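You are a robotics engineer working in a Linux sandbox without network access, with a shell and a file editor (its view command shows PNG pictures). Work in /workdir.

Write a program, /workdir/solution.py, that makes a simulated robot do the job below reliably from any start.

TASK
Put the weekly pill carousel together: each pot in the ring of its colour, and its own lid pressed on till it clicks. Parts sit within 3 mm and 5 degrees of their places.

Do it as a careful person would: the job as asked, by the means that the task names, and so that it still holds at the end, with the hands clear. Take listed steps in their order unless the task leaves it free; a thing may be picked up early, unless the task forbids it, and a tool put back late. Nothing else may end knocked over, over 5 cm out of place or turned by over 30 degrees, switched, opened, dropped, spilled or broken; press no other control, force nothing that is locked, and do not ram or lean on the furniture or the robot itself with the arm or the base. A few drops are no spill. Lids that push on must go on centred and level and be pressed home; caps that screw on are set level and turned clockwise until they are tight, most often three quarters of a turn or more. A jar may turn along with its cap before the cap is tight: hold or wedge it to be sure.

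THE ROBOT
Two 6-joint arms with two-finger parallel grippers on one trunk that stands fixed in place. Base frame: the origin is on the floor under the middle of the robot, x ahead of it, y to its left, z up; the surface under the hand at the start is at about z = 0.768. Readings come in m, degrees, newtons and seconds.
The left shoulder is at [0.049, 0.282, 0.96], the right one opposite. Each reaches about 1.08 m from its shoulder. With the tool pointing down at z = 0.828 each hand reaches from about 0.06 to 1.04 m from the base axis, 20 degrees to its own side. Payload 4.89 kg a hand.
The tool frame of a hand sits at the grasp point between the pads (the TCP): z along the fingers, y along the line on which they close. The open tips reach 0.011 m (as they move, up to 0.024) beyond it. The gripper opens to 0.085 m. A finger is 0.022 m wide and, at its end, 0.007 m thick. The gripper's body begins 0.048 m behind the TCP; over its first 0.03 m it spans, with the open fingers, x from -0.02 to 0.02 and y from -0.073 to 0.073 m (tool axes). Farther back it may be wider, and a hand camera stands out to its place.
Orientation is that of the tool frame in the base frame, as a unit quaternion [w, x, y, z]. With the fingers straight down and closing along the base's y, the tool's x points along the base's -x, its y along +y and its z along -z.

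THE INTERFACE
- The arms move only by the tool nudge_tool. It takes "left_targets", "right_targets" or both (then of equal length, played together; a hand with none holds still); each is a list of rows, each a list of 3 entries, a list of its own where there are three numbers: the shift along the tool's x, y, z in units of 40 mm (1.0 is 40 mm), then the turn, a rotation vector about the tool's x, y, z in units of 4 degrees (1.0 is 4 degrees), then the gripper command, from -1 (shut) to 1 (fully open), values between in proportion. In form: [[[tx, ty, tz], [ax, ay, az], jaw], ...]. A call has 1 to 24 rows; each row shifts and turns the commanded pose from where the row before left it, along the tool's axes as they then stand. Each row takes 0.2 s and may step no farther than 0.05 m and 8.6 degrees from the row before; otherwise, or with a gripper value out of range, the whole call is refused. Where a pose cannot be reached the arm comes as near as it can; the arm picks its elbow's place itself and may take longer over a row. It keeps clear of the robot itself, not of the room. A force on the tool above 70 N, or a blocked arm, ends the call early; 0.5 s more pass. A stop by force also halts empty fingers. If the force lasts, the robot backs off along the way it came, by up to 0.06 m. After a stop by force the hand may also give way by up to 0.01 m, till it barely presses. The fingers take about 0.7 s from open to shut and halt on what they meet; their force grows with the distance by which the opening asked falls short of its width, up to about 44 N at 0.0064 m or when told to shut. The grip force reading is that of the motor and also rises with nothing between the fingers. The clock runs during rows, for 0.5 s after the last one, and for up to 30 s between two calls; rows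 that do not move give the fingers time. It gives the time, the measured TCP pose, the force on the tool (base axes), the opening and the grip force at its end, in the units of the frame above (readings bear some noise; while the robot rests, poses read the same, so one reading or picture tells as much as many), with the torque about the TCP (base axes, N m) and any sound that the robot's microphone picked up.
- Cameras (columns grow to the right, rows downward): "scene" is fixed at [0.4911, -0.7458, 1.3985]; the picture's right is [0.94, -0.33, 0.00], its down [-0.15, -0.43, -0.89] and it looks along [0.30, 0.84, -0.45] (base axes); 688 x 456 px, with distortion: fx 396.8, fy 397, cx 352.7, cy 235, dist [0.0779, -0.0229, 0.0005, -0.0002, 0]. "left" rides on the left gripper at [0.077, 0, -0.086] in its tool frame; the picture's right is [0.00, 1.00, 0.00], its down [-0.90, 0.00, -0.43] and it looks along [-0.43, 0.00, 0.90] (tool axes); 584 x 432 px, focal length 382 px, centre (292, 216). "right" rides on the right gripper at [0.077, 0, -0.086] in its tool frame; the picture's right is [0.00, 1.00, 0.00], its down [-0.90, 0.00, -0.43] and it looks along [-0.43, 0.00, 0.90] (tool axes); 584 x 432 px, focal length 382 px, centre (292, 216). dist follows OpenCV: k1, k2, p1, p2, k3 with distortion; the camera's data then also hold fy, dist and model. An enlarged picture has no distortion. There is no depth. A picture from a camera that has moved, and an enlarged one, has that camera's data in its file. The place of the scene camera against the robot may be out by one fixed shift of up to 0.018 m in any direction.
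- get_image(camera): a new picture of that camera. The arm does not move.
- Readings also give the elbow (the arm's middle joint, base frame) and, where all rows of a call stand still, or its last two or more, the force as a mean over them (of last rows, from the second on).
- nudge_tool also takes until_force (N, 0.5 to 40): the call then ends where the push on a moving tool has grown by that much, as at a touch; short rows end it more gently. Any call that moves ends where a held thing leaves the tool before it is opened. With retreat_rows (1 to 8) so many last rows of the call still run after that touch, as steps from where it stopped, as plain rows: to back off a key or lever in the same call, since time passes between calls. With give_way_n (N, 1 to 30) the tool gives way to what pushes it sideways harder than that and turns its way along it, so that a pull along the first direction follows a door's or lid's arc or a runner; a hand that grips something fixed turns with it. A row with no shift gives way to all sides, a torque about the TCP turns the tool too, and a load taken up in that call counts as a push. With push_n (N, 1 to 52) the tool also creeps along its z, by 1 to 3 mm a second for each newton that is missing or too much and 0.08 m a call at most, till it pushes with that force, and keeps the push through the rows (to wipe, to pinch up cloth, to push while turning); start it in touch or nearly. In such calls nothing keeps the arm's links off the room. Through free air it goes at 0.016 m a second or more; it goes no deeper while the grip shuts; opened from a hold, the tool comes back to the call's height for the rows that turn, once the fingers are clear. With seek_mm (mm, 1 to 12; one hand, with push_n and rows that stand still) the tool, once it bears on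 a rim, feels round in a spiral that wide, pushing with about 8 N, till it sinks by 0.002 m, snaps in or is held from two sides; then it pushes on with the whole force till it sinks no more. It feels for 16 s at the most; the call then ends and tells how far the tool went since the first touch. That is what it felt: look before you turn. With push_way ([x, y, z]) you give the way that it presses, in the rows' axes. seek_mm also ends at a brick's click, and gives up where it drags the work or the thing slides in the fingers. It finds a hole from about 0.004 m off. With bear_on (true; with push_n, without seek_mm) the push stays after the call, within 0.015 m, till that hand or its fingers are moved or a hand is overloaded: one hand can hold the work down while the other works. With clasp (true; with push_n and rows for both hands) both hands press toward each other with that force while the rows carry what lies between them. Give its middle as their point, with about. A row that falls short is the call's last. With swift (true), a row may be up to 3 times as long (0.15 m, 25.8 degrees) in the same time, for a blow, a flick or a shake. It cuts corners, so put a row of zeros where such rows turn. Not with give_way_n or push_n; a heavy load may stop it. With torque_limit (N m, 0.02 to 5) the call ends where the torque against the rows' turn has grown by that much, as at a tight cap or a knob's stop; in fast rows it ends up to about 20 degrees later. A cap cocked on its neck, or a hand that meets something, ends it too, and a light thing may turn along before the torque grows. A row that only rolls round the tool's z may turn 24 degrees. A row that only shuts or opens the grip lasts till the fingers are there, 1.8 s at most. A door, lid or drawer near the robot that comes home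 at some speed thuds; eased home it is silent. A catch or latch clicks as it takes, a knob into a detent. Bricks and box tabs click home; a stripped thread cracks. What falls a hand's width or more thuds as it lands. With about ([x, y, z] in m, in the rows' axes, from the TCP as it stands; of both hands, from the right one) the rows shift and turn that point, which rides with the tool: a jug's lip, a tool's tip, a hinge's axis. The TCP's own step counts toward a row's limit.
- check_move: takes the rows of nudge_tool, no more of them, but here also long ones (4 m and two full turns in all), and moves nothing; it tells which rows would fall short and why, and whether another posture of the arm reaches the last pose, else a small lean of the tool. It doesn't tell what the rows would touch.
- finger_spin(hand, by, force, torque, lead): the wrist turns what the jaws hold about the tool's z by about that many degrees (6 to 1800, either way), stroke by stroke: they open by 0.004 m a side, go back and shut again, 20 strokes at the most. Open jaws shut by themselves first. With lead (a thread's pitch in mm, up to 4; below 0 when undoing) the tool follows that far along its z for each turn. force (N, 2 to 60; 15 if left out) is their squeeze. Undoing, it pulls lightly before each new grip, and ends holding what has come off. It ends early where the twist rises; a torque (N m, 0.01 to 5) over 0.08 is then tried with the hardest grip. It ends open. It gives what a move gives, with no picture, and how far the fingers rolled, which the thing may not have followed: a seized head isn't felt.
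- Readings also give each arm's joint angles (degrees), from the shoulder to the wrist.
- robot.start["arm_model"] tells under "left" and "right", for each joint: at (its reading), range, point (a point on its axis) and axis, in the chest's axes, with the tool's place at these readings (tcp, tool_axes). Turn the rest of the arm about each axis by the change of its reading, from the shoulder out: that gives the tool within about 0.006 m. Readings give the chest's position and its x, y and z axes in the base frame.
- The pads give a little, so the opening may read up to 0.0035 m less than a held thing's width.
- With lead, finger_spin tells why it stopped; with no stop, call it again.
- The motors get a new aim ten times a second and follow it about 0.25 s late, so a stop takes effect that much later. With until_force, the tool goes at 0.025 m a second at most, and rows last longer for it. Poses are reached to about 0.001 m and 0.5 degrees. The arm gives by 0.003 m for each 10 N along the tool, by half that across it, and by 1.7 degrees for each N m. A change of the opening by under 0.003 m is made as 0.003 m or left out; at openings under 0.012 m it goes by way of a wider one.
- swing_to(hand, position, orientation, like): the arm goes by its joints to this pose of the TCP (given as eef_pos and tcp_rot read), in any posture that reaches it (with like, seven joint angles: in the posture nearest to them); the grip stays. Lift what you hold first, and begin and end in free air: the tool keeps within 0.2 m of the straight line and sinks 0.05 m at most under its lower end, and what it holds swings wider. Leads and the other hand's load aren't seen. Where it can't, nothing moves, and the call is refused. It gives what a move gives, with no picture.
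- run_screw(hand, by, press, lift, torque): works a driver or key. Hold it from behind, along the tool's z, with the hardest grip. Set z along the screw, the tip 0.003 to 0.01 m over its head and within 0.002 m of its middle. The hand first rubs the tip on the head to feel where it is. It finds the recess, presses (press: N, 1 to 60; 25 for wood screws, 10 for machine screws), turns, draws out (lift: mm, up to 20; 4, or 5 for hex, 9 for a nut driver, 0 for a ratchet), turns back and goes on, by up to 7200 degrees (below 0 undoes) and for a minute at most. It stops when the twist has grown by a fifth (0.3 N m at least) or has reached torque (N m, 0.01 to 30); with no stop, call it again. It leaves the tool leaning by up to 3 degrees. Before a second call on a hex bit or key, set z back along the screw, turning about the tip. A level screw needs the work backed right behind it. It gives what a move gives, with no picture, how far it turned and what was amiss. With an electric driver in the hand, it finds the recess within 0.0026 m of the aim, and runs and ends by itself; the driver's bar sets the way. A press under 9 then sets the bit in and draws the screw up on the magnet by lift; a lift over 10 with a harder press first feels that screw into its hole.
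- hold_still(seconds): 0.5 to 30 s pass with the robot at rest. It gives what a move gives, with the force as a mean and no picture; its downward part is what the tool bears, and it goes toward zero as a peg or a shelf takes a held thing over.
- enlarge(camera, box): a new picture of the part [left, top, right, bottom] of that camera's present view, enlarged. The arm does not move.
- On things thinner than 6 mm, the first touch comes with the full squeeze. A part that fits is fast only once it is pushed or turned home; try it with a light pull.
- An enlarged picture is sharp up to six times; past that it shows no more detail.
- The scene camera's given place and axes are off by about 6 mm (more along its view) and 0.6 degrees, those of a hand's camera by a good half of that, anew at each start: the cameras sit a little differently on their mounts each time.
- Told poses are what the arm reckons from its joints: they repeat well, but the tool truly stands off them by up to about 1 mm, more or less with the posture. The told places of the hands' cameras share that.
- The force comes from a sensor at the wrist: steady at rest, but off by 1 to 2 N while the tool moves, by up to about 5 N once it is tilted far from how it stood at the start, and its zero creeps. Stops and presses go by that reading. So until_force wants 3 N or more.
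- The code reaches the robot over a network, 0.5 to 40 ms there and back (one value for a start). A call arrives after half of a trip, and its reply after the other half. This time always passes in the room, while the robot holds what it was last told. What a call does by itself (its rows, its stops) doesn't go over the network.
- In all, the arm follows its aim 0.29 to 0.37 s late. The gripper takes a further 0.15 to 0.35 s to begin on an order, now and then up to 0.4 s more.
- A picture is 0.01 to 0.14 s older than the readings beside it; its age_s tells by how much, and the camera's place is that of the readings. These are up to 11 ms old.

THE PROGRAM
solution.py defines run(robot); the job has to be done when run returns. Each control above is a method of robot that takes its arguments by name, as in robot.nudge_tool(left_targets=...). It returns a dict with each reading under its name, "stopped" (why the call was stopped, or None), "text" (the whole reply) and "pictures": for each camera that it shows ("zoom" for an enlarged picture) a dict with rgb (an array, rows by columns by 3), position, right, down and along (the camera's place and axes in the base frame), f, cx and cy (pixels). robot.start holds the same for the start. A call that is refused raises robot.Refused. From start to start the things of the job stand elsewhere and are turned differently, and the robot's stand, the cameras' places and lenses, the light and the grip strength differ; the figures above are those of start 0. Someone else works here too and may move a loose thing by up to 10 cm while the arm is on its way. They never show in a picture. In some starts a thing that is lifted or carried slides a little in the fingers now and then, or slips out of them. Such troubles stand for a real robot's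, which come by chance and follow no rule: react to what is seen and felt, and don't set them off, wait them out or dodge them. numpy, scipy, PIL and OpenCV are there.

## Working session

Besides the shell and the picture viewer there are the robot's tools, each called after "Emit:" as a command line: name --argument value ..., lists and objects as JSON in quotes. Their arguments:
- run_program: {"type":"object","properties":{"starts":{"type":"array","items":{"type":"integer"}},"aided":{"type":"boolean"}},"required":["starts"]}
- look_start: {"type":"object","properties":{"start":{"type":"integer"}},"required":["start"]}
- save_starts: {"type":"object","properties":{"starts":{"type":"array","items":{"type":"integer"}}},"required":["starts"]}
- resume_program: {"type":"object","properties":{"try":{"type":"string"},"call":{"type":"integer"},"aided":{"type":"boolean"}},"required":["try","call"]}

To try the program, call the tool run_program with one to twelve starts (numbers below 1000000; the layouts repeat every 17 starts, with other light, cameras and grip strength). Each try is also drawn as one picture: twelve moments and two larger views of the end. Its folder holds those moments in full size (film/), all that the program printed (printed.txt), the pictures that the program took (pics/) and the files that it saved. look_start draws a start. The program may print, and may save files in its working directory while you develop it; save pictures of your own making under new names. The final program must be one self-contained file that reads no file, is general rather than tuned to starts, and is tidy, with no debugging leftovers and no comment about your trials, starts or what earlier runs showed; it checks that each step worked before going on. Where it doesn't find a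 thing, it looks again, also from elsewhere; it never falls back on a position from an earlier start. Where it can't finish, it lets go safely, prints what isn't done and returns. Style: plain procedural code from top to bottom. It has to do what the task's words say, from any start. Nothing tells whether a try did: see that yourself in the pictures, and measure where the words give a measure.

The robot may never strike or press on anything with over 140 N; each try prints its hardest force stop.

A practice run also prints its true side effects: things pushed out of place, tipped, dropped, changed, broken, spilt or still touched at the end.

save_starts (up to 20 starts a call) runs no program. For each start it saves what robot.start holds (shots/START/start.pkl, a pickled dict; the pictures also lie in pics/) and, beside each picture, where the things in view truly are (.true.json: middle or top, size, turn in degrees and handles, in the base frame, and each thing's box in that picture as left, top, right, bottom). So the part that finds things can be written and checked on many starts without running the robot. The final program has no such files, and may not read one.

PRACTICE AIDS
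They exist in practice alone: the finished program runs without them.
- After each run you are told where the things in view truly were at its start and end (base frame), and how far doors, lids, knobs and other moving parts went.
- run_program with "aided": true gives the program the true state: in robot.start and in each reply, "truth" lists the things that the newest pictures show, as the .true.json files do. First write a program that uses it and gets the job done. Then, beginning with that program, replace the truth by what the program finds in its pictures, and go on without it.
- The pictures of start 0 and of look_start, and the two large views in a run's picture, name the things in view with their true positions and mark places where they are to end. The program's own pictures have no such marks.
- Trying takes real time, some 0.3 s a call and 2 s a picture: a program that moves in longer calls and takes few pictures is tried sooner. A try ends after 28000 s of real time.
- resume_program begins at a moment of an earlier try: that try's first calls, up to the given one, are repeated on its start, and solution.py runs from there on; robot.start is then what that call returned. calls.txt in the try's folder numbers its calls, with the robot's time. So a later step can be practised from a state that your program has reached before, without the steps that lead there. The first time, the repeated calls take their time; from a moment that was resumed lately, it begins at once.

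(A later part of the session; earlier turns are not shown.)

Emit:
run_program --starts '[7]' --aided true

```text
start 7: the program ran to its end; ended at 8 s after 13 calls; force stops 0; side effects: none; picture: runs/002_start7/film.png
truly, at the start (base frame, m): pill carousel base middle [0.733, 0.126, 0.784], turned -86.0 degrees; red pill pot middle [0.647, 0.33, 0.792], turned -86.0 degrees; orange pill pot middle [0.667, 0.277, 0.792], turned 16.0 degrees; yellow pill pot middle [0.77, 0.402, 0.792], turned 9.0 degrees; green pill pot middle [0.58, 0.277, 0.786], turned -98.0 degrees; blue pill pot middle [0.832, 0.408, 0.79], turned 63.0 degrees; purple pill pot middle [0.722, 0.266, 0.792], turned -86.0 degrees; pink pill pot middle [0.716, 0.336, 0.792], turned -86.0 degrees; red pot lid middle [0.803, -0.05, 0.78], turned 180.0 degrees; orange pot lid middle [0.666, -0.18, 0.78], turned 152.0 degrees; yellow pot lid middle [0.863, -0.191, 0.778], turned 154.0 degrees; green pot lid middle [0.595, -0.092, 0.774], turned 142.0 degrees; blue pot lid middle [0.679, -0.089, 0.78], turned -86.0 degrees; purple pot lid middle [0.736, -0.162, 0.78], turned 76.0 degrees; pink pot lid middle [0.743, -0.013, 0.78], turned -86.0 degrees; water jug middle [0.718, 0.57, 0.836], turned 24.0 degrees
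truly, at the end (base frame, m): pill carousel base middle [0.733, 0.126, 0.784], turned -86.0 degrees; red pill pot middle [0.647, 0.33, 0.792], turned -86.0 degrees; orange pill pot middle [0.667, 0.277, 0.792], turned 16.0 degrees; yellow pill pot middle [0.77, 0.402, 0.792], turned 9.0 degrees; green pill pot middle [0.58, 0.277, 0.786], turned -98.0 degrees; blue pill pot middle [0.832, 0.408, 0.79], turned 63.0 degrees; purple pill pot middle [0.722, 0.266, 0.792], turned -86.0 degrees; pink pill pot middle [0.716, 0.336, 0.792], turned -86.0 degrees; red pot lid middle [0.803, -0.05, 0.78], turned 180.0 degrees; orange pot lid middle [0.666, -0.18, 0.78], turned 152.0 degrees; green pot lid middle [0.595, -0.092, 0.774], turned 142.0 degrees; blue pot lid middle [0.679, -0.089, 0.78], turned -86.0 degrees; purple pot lid middle [0.736, -0.162, 0.78], turned 76.0 degrees; pink pot lid middle [0.743, -0.013, 0.78], turned -86.0 degrees; carousel work board middle [0.733, 0.126, 0.771], turned -86.0 degrees; ultraviolet sanitiser start button middle [0.903, 0.21, 0.826], slid to -0.0 (shut 0.0, open 0.003)
truly, parts that move: ultraviolet sanitiser start button slides from 0 (shut) to 3 (open) mm: -0 at the start, -0 to -0 on the way, -0 at the end
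ow': [0.3619, -0.2962, 1.232], 'chest position': [-0.0002, 0.0001, 0.9598], 'chest axes': [[1.0, 0.0, 0.0], [0.0, 1.0, 0.0], [0.0, 0.0, 1.0]], 'truth': [{'name': 'pill carousel base', 'centre': [0.733, 0.126, 0.784], 'size': [0.168, 0.168, 0.02], 'yaw': -86.0, 'tilt': 0, 'foot_top_z': [0.774, 0.794]}, {'name': 'red pill pot', 'centre': [0.647, 0.33, 0.792], 'size': [0.036, 0.036, 0.036], 'yaw': -86.0, 'tilt': 0, 'foot_top_z': [0.774, 0.81]}, {'name': 'orange pill pot', 'centre': [0.667, 0.277, 0.792], 'size': [0.036, 0.036, 0.036], 'yaw': 16.0, 'tilt': 0, 'foot_top_z': [0.774, 0.81]}, {'name': 'yellow pill pot', 'centre': [0.77, 0.402, 0.792], 'size': [0.036, 0.036, 0.036], 'yaw': 9.0, 'tilt': 0, 'foot_top_z': [0.774, 0.81]}, {'name': 'green pill pot', 'centre': [0.58, 0.277, 0.786], 'size': [0.036, 0.036, 0.036], 'yaw': -98.0, 'tilt': 0, 'foot_top_z': [0.768, 0.804]}, {'name': 'blue pill pot', 'centre': [0.832, 0.408, 0.79], 'size': [0.036, 0.036, 0.036], 'yaw': 63.0, 'tilt': 15, 'foot_top_z': [0.766, 0.814]}, {'name': 'purple pill pot', 'centre': [0.722, 0.266, 0.792], 'size': [0.036, 0.036, 0.036], 'yaw': -86.0, 'tilt': 0, 'foot_top_z': [0.774, 0.81]}, {'name': 'pink pill pot', 'centre': [0.716, 0.336, 0.792], 'size': [0.036, 0.036, 0.036], 'yaw': -86.0, 'tilt': 0, 'foot_top_z': [0.774, 0.81]}, {'name': 'red pot lid', 'centre': [0.803, -0.05, 0.78], 'size': [0.042, 0.042, 0.01], 'yaw': 180.0, 'tilt': 0, 'foot_top_z': [0.774, 0.785]}, {'name': 'orange pot lid', 'centre': [0.666, -0.18, 0.78], 'size': [0.042, 0.042, 0.01], 'yaw': 152.0, 'tilt': 0, 'foot_top_z': [0.774, 0.785]}, {'name': 'yellow pot lid', 'centre': [0.863, -0.191, 0.778], 'size': [0.042, 0.042, 0.01], 'yaw': 154.0, 'tilt': 11, 'foot_top_z': [0.767, 0.788]}, {'name': 'green pot lid', 'centre': [0.595, -0.092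, 0.774], 'size': [0.042, 0.042, 0.01], 'yaw': 142.0, 'tilt': 0, 'foot_top_z': [0.768, 0.779]}, {'name': 'blue pot lid', 'centre': [0.679, -0.089, 0.78], 'size': [0.042, 0.042, 0.01], 'yaw': -86.0, 'tilt': 0, 'foot_top_z': [0.774, 0.785]}, {'name': 'purple pot lid', 'centre': [0.736, -0.162, 0.78], 'size': [0.042, 0.042, 0.01], 'yaw': 76.0, 'tilt': 0, 'foot_top_z': [0.774, 0.785]}, {'name': 'pink pot lid', 'centre': [0.743, -0.013, 0.78], 'size': [0.042, 0.042, 0.01], 'yaw': -86.0, 'tilt': 0, 'foot_top_z': [0.774, 0.785]}, {'name': 'carousel work board', 'centre': [0.733, 0.126, 0.771], 'size': [0.66, 0.22, 0.006], 'yaw': -86.0, 'tilt': 0, 'foot_top_z': [0.768, 0.774]}], 'pictures': {}}
```

```bash
cd /workdir/runs/002_start7; ls . pics; cut -c1-600 printed.txt | grep -v "^left_\|^right_\|^chest" | head -40; cut -c1-200 calls.txt
```

```text
.:
calls.txt
film
film.png
pics
printed.txt
solution.py

pics:
000_left.json
000_left.png
000_right.json
000_right.png
000_scene.json
000_scene.png
001_zoom.json
001_zoom.png
002_zoom.json
002_zoom.png
005_right.json
005_right.png
006_zoom.json
006_zoom.png
008_right.json
008_right.png
011_right.json
011_right.png
013_left.json
013_left.png
[{'name': 'pill carousel base', 'centre': [0.733, 0.126, 0.784], 'size': [0.168, 0.168, 0.02], 'yaw': -86.0, 'tilt': 0, 'foot_top_z': [0.774, 0.794]}, {'name': 'red pill pot', 'centre': [0.647, 0.33, 0.792], 'size': [0.036, 0.036, 0.036], 'yaw': -86.0, 'tilt': 0, 'foot_top_z': [0.774, 0.81]}, {'name': 'orange pill pot', 'centre': [0.667, 0.277, 0.792], 'size': [0.036, 0.036, 0.036], 'yaw': 16.0, 'tilt': 0, 'foot_top_z': [0.774, 0.81]}, {'name': 'yellow pill pot', 'centre': [0.77, 0.402, 0.792], 'size': [0.036, 0.036, 0.036], 'yaw': 9.0, 'tilt': 0, 'foot_top_z': [0.774, 0.81]}, {'name': 'green 
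dict_keys(['stopped', 'text', '2.09 times; it has an f, cx and cy of its own', 'truth', 'pictures']) 2.09 times; it has an f, cx and cy of its own {'position': array([0.326 , 0.9168, 1.2801]), 'right': array([-0.8787, -0.4774,  0.    ]), 'down': array([-0.13  ,  0.2392, -0.9622]), 'along': array([ 0.4594, -0.8455, -0.2723]), 'f': 1002.2, 'cx': 735.3, 'cy': 482.9, 'age_s': 0.032}
{'stopped': None, 'text': 'right hand would fall short: row 9, 10, 11 (row 9: joint 3 at its end (1 is at the shoulder); short by 0.016 m and 1.0 degrees; no clear posture reaches the last pose from here)', 'right hand would fall short': 'row 9, 10, 11 (row 9: joint 3 at its end (1 is at the shoulder); short by 0.016 m and 1.0 degrees; no clear posture reaches the last pose from here)', 'truth': [{'name': 'pill carousel base', 'centre': [0.733, 0.126, 0.784], 'size': [0.168, 0.168, 0.02], 'yaw': -86.0, 'tilt': 0, 'foot_top_z': [0.774, 0.794]}, {'name': 'red pill pot', 'centre': [0.647, 0.33, 0
dict_keys(['stopped', 'text', 'time_s', 'left_eef_pos', 'left_tcp_rot', 'left_force', 'left_ft_torque', 'left_grip_width', 'left_finger_force', 'left_joint angles', 'left_elbow', 'right_eef_pos', 'right_tcp_rot', 'right_force', 'right_ft_torque', 'right_grip_width', 'right_finger_force', 'right_joint angles', 'right_elbow', 'right hand out of reach, approached as far as the arm can', "right joints allow a turn about the tool's z of", 'chest position', 'chest axes', 'truth', 'pictures']) dict_keys([]) time_s: 2.5
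right hand out of reach, approached as far as the arm can: row 9 (row 9: joint 3 at its end (1 is at the shoulder); short by 0.016 m and 1.0 degrees)
right joints allow a turn about the tool's z of: [150.0, -190.0]
dict_keys(['stopped', 'text', 'taken', 'truth', 'pictures']) taken
{'stopped': None, 'text': 'time_s: 8.3\nleft_eef_pos: [0.7159, 0.3362, 0.8698]\nleft_tcp_rot: [0.001, -0.001, 1.0, 0.0]\nleft_force: [-0.1, 0.4, 0.1]\nleft_mean force: [-0.03, 0.37, 0.19]\nleft_ft_torque: [-0.06, 0.0, 0.01]\nleft_grip_width: 0.0853\nleft_finger_force: 0.1\nleft_joint angles: [-4.4, 30.9, 0.0, 92.0, 123.0, 90.0, -4.4]\nleft_elbow: [0.278, 0.4301, 1.3249]\nright_eef_pos: [0.7437, -0.0132, 0.8298]\nright_tcp_rot: [0.001, -0.002, 1.0, -0.001]\nright_force: [0.2, 0.0, -0.2]\nright_mean force: [0.16, 0.08, -0.28]\nright_ft_torque: [-0.01, 0.04, 0.0]\nright_grip_width: 0.0853\nright_
1 0.0 s enlarge
2 0.1 s enlarge
3 0.1 s check_move
4 2.5 s nudge_tool
5 2.5 s get_image
6 2.6 s enlarge
7 4.0 s nudge_tool
8 4.0 s get_image
9 5.4 s nudge_tool
10 5.4 s get_image
11 7.2 s nudge_tool
12 7.2 s get_image
13 8.3 s hold_still
```

```bash
cd /workdir; cat > mont.py <<'EOF'
import sys,cv2,numpy as np
def mont(files,out,cols=2,w=None):
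    ims=[cv2.imread(f) if isinstance(f,str) else f for f in files]
    if w: ims=[cv2.resize(i,(w,int(i.shape[0]*w/i.shape[1])),interpolation=cv2.INTER_AREA) for i in ims]
    H=max(i.shape[0] for i in ims);W=max(i.shape[1] for i in ims)
    rows=(len(ims)+cols-1)//cols
    M=np.zeros((H*rows,W*cols,3),np.uint8)
    for k,i in enumerate(ims): M[k//cols*H:k//cols*H+i.shape[0],k%cols*W:k%cols*W+i.shape[1]]=i
    cv2.imwrite(out,M)
if __name__=='__main__':
    mont(sys.argv[4:],sys.argv[1],int(sys.argv[2]),int(sys.argv[3]) or None)
EOF
P=runs/002_start7/pics; python3 mont.py tmp/a.png 2 0 $P/001_zoom.png $P/002_zoom.png;  python3 mont.py tmp/b.png 2 0 $P/005_right.png $P/006_zoom.png $P/008_right.png $P/011_right.png $P/013_left.png; cat $P/006_zoom.json $P/005_right.json
```

```text
{"position": [0.6718, 0.063, 1.0611], "right": [0.0051, 1.0, -0.0], "down": [0.9949, -0.0051, 0.1001], "along": [0.1001, -0.0005, -0.9949], "f": 564.9, "cx": 292.0, "cy": 216.0, "age_s": 0.033}{"position": [0.6718, 0.0631, 1.0612], "right": [0.005, 1.0, -0.0], "down": [0.9949, -0.005, 0.1004], "along": [0.1004, -0.0005, -0.9949], "f": 381.8, "cx": 292.0, "cy": 216.0, "age_s": 0.036}
```

View /workdir/tmp/a.png

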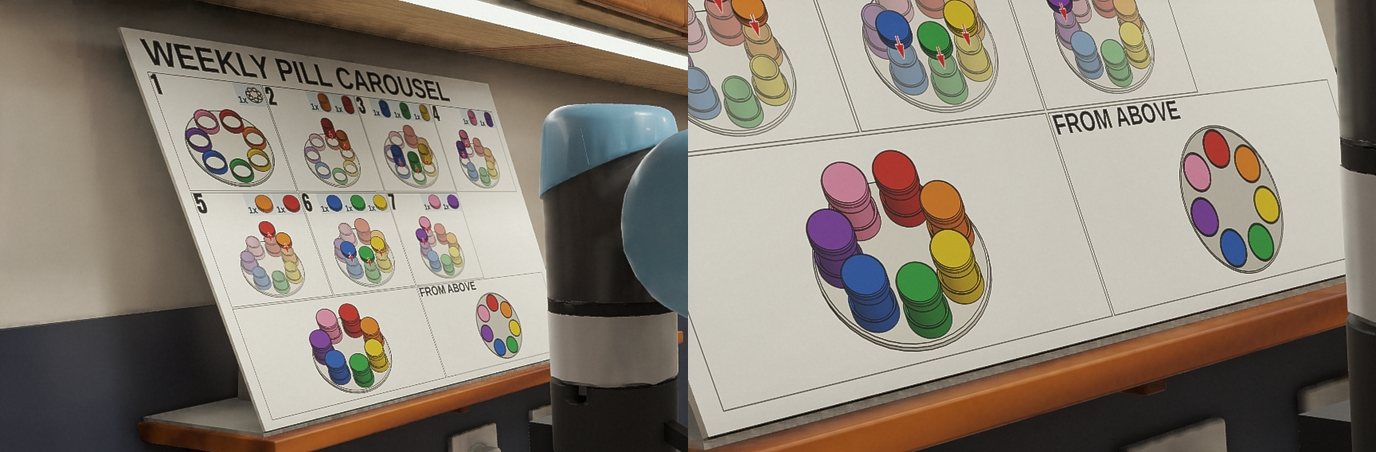

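View /workdir/tmp/b.png

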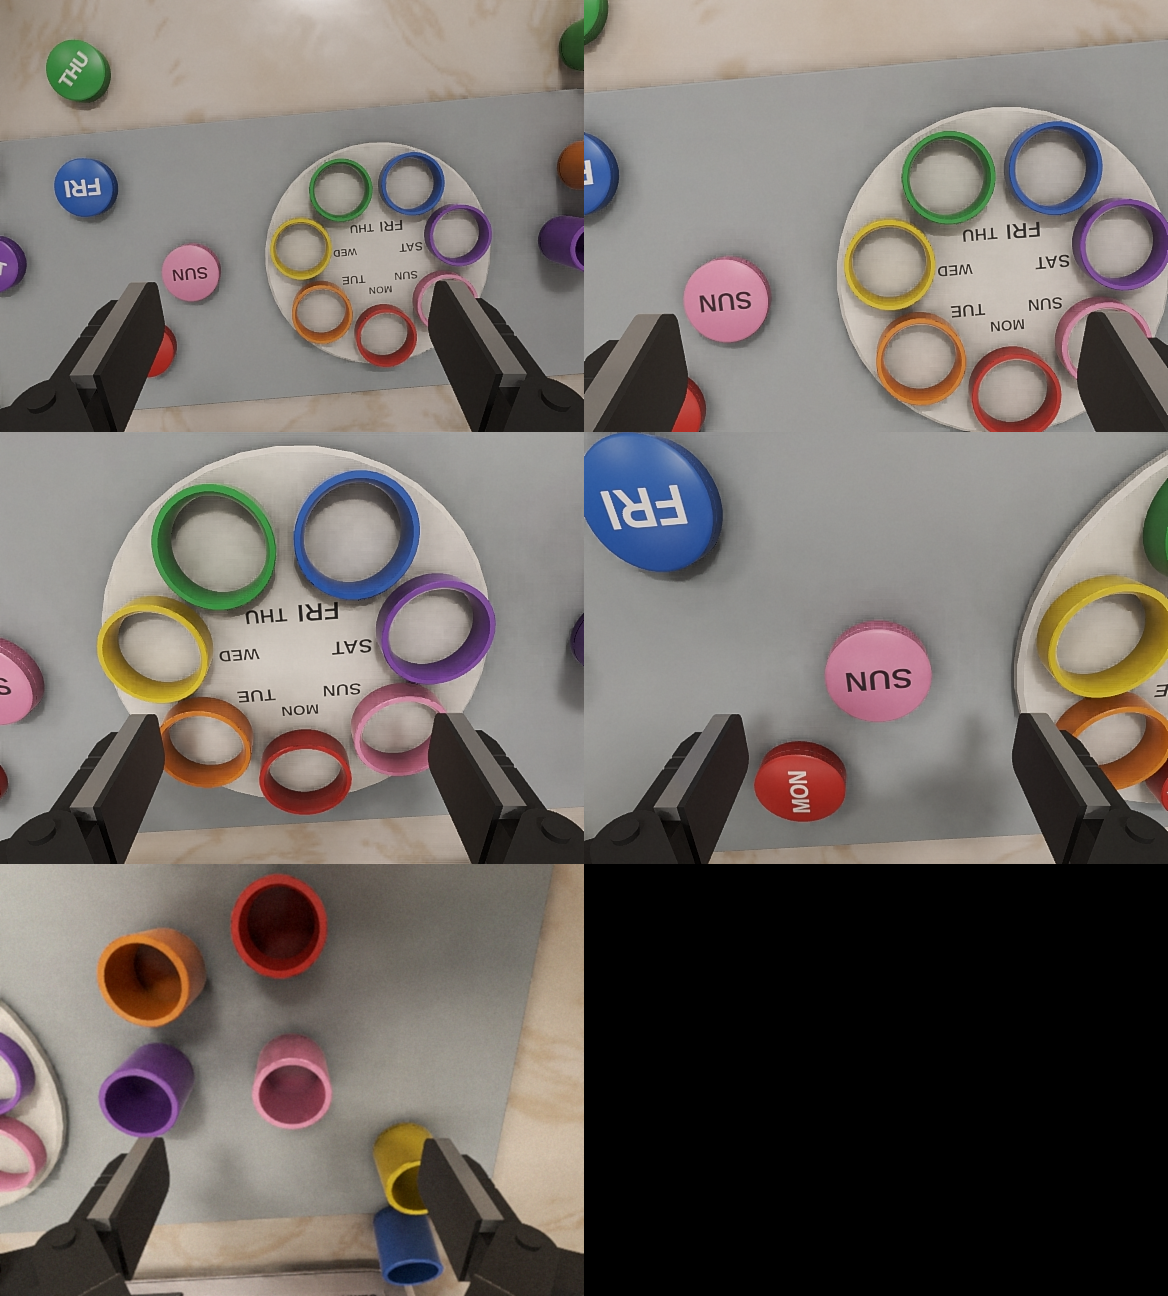

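```bash
cd /workdir; python3 -c "
import json,pickle,numpy as np
from scipy.spatial.transform import Rotation as Rot
np.set_printoptions(precision=4,suppress=True)
for i in range(17):
    s=pickle.load(open(f'shots/{i}/start.pkl','rb'))
    o=[]
    for h in ('left','right'):
        q=s[h+'_tcp_rot'];R=Rot.from_quat(q[1:]+q[:1]).as_matrix();p=np.array(s[h+'_eef_pos']);c=s['pictures'][h]
        o+=[R.T@(c['position']-p),(R.T@c['along']).round(3),c['f'],'dist' in c]
    print(i,*o)
T={}
for c in ('scene','left','right'):
    for t in json.load(open(f'shots/16/pics/000_{c}.true.json'))['things']: T[t['name']]=t
for n,t in T.items(): print(n[:12],t.get('centre'),t.get('tilt'),end='; ')
"; python3 mont.py tmp/a.png 4 400 shots/{2,4,5,8,12,13,15,16}/pics/000_{right,left}.png
```

```text
0 [ 0.0766  0.0008 -0.0847] [-0.431 -0.001  0.902] 381.8 False [ 0.0766 -0.0019 -0.0866] [-0.431 -0.002  0.902] 381.8 False
1 [ 0.0765  0.0007 -0.0847] [-0.43  -0.001  0.903] 381.8 False [ 0.0769 -0.0017 -0.0857] [-0.431 -0.     0.902] 381.8 False
2 [ 0.0766  0.001  -0.0852] [-0.429 -0.002  0.903] 381.8 False [ 0.0768 -0.0019 -0.086 ] [-0.43  -0.     0.903] 381.8 False
3 [ 0.0765  0.0011 -0.0849] [-0.43  -0.001  0.903] 381.8 False [ 0.077  -0.0017 -0.0863] [-0.43   0.001  0.902] 381.8 False
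4 [ 0.0765  0.0003 -0.0848] [-0.43   0.     0.903] 381.8 False [ 0.0766 -0.0017 -0.0859] [-0.43   0.001  0.903] 381.8 False
5 [ 0.0763  0.0012 -0.0838] [-0.431 -0.001  0.902] 381.8 False [ 0.0771 -0.0016 -0.0858] [-0.43   0.     0.903] 381.8 False
6 [ 0.0764  0.0007 -0.0848] [-0.431  0.001  0.902] 381.8 False [ 0.077  -0.0013 -0.0863] [-0.431  0.001  0.902] 381.8 False
7 [ 0.0765  0.0007 -0.0849] [-0.428  0.001  0.904] 381.8 False [ 0.0769 -0.0015 -0.086 ] [-0.43   0.001  0.903] 381.8 False
8 [ 0.0765  0.0011 -0.085 ] [-0.431 -0.     0.902] 381.8 False [ 0.0769 -0.0017 -0.0865] [-0.43   0.     0.903] 381.8 False
9 [ 0.0766  0.0008 -0.0848] [-0.432 -0.001  0.902] 381.8 False [ 0.0769 -0.0016 -0.0861] [-0.432 -0.001  0.902] 381.8 False
10 [ 0.0764  0.0007 -0.0849] [-0.43   0.002  0.903] 381.8 False [ 0.0767 -0.0016 -0.0862] [-0.429  0.002  0.903] 381.8 False
11 [ 0.0764  0.0006 -0.0849] [-0.431  0.001  0.902] 381.8 False [ 0.077  -0.0019 -0.0861] [-0.432  0.     0.902] 381.8 False
12 [ 0.0779  0.0008 -0.0839] [-0.431  0.     0.902] 381.8 False [ 0.0767 -0.0013 -0.0862] [-0.431 -0.001  0.902] 381.8 False
13 [ 0.0765  0.0007 -0.0849] [-0.43   0.     0.903] 381.8 False [ 0.077  -0.0019 -0.0862] [-0.429  0.001  0.904] 381.8 False
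14 [ 0.0766  0.0006 -0.0848] [-0.433  0.     0.901] 381.8 False [ 0.0768 -0.0018 -0.0861] [-0.432  0.001  0.902] 381.8 False
15 [ 0.0764  0.0005 -0.0848] [-0.43   0.     0.903] 381.8 False [ 0.0773 -0.0017 -0.0858] [-0.431 -0.     0.902] 381.8 False
16 [ 0.0764  0.0005 -0.0848] [-0.43  -0.     0.903] 381.8 False [ 0.0766 -0.002  -0.0863] [-0.429 -0.001  0.903] 381.8 False
pill carouse [0.887, -0.063, 0.785] 0; red pill pot [1.031, 0.213, 0.79] 15; orange pill  [0.968, 0.07, 0.793] 0; yellow pill  [0.945, 0.213, 0.793] 0; green pill p [0.689, 0.133, 0.787] 0; blue pill po [0.974, 0.14, 0.793] 0; purple pill  [0.898, 0.076, 0.793] 0; pink pill po [0.904, 0.146, 0.793] 0; red pot lid [0.961, -0.292, 0.78] 0; orange pot l [0.715, -0.256, 0.774] 0; yellow pot l [0.934, -0.391, 0.78] 0; green pot li [0.827, -0.389, 0.78] 0; blue pot lid [0.87, -0.225, 0.78] 0; purple pot l [0.759, -0.36, 0.78] 0; pink pot lid [0.944, -0.218, 0.78] 0; water jug [0.943, 0.376, 0.836] 0; 
```

View /workdir/tmp/a.png

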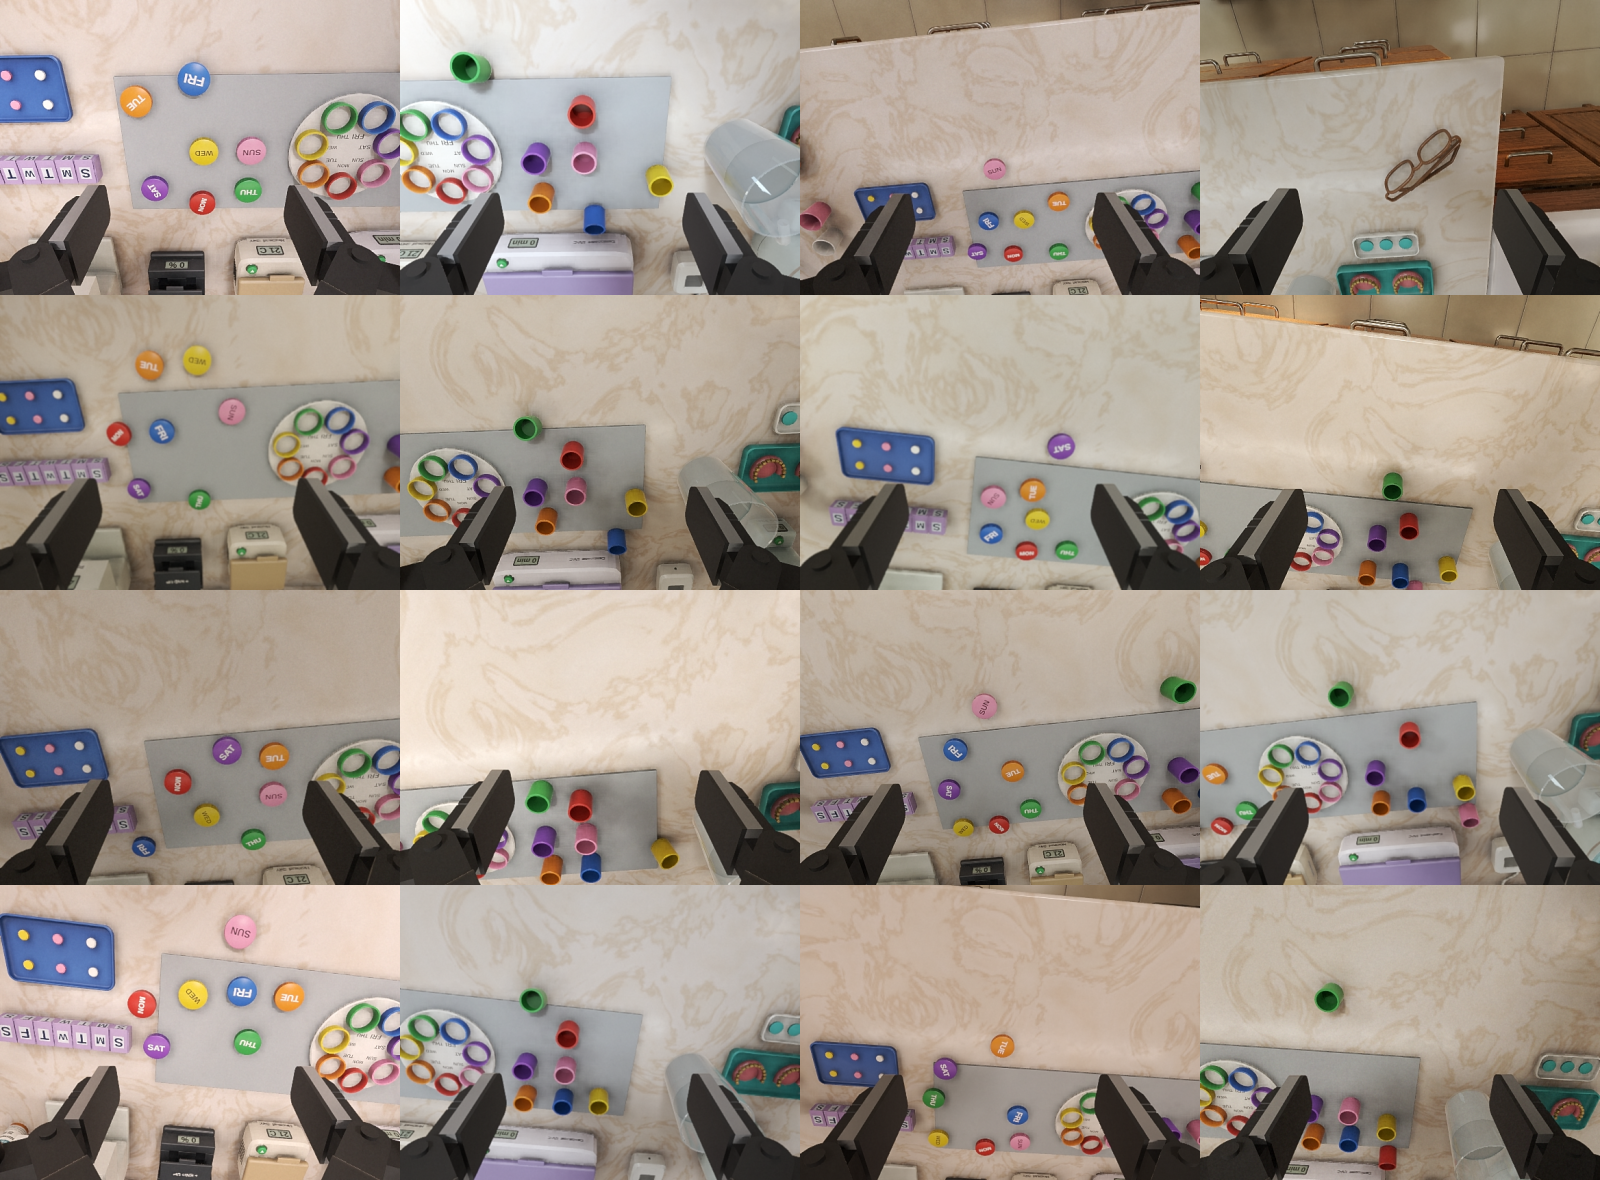

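```bash
cd /workdir; cat > dev_motion.py <<'EOF'
import numpy as np, pickle, cv2
from scipy.spatial.transform import Rotation as Rot
DOWN=np.diag([-1.,1,-1]); UP=np.array([0,0,1.])
S={}
LOG=[]
def unit(v): return np.asarray(v,float)/np.linalg.norm(v)
def turn(axis,deg): return Rot.from_rotvec(unit(axis)*np.radians(deg)).as_matrix()
def pose(h):
    r=S['r'];q=r[h+'_tcp_rot']; return np.array(r[h+'_eef_pos']), Rot.from_quat([q[1],q[2],q[3],q[0]]).as_matrix()
def rows(p0,R0,p1,R1,jaw,step=0.04):
    rv=Rot.from_matrix(R0.T@R1).as_rotvec()
    n=int(max(1,np.ceil(np.linalg.norm(p1-p0)/step),np.ceil(np.degrees(np.linalg.norm(rv))/8)))
    out=[];R=R0
    for i in range(n):
        out.append([(R.T@(p1-p0)/n/0.04).tolist(),(np.degrees(rv)/n/4).tolist(),jaw]); R=R@Rot.from_rotvec(rv/n).as_matrix()
    return out
def move(h,p1,R1,w=None,step=0.04,**kw):
    if w is not None: S[h]=w/0.0425-1
    rs=rows(*pose(h),np.array(p1,float),R1,S.get(h,1),step)
    for i in range(0,len(rs),24):
        S['r']=S['robot'].nudge_tool(**{h+'_targets':rs[i:i+24]},**kw)
    return S['r']
def snap(h,tag):
    z=S['robot'].get_image(camera=h)
    LOG.append(dict(tag=tag,hand=h,pic=z['pictures'][h],pose=pose(h),width=S['r'][h+'_grip_width'],truth=z.get('truth')))
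    for t in z.get('truth') or []: S['T'][t['name']]=t
    return LOG[-1]
def stretch(h,p,R):
    s=1 if h=='left' else -1
    w=p-0.242*R[:,2]-[0.06,0.42*s,0.96]
    a=np.arctan2(w[1],w[0])+s*np.arcsin(0.134/np.hypot(w[0],w[1]))
    n=np.array([-np.sin(a),np.cos(a),0])
    f=unit(np.cross(R[:,2],n))
    return np.linalg.norm(w+s*0.134*n-0.1*f)
def viewpose(h,T,d,yaw,lean):
    s=1 if h=='left' else -1
    out=unit((T-[0.06,0.42*s,0])*[1,1,0])
    while True:
        R=turn(np.cross(out,UP),lean)@turn(UP,yaw)@DOWN
        p=T-R@(np.array([0.077,0,-0.086])+d*np.array([-0.32,0,0.947]))
        if stretch(h,p,R)<0.80 or lean>40: return p,R
        lean+=2
def brief(h):
    r=S['r']
    return ' | '.join(l for l in r['text'].split('\n') if not l.startswith(('chest','left' if h=='right' else 'right')) and 'elbow' not in l and 'joint' not in l).replace(h+'_','')
EOF
cat dev_motion.py > solution.py; cat >> solution.py <<'EOF'
def run(robot):
    S.update(robot=robot,r=robot.start,T={t['name']:t for t in robot.start['truth']})
    T=S['T']
    park={'left':[0.5,0.42,1.05],'right':[0.5,-0.45,1.05]}
    for h in park: move(h,park[h],DOWN)
    b=np.array(T['pill carousel base']['centre'])
    for h,s in (('left',1),('right',-1)):
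        for x,y in ((0.6,0.36),(0.74,0.3),(0.74,0.1),(0.6,0.06)):
            move(h,[x,y*s,1.04],DOWN); snap(h,'survey')
        for d,yaw,lean in ((0.22,0,0),(0.2,60,0),(0.2,-60,0),(0.24,0,28),(0.17,0,0)):
            p,R=viewpose(h,b,d,yaw,lean)
            move(h,p,R); q,Q=pose(h)
            S['r']=robot.hold_still(seconds=0.5);q2,Q2=pose(h)
            print(h,round(stretch(h,p,R),3),S['r'][h+'_joint angles'][3],((q-p)*1000).round(1),((q2-p)*1000).round(1),np.degrees(Rot.from_matrix(Q2@R.T).as_rotvec()).round(2))
            snap(h,'base')
        for c in ('red','orange','yellow','green','blue','purple','pink'):
            n=c+(' pill pot' if s>0 else ' pot lid')
            p,R=viewpose(h,np.array(T[n]['centre']),0.19,0,0)
            move(h,p,R); snap(h,n)
        move(h,park[h],DOWN)
    pickle.dump(LOG,open('log.pkl','wb'))
    c=robot.start['pictures']['scene']
    if abs(c['position'][0]-0.6089)<0.02:
        p=np.array([0.55,-0.25,1.0]); v=unit(p+[0,0,0.07]-c['position'])
        z=unit(-UP+v*(v@UP)); 
        for k,(R,w) in enumerate([(np.c_[np.cross(v,z),v,z],0.05),(np.c_[-v,np.cross(z,-v),z],0.05),(np.c_[-v,np.cross(z,-v),z],0.0),(np.c_[-v,np.cross(z,-v),z],0.085)]):
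            move('right',p,R,w);move('right',p,R,w);S['r']=robot.hold_still(seconds=1)
            m=p-0.08*z-c['position'];u=c['cx']+c['f']*(m@c['right'])/(m@c['along']);vv=c['cy']+c['f']*(m@c['down'])/(m@c['along'])
            zz=robot.enlarge(camera='scene',box=[int(u-120),int(vv-80),int(u+120),int(vv+80)])
            pickle.dump((zz['pictures']['zoom'],pose('right')),open(f'side{k}.pkl','wb'))
            print(brief('right'))
EOF
```

```text
(no output)
```

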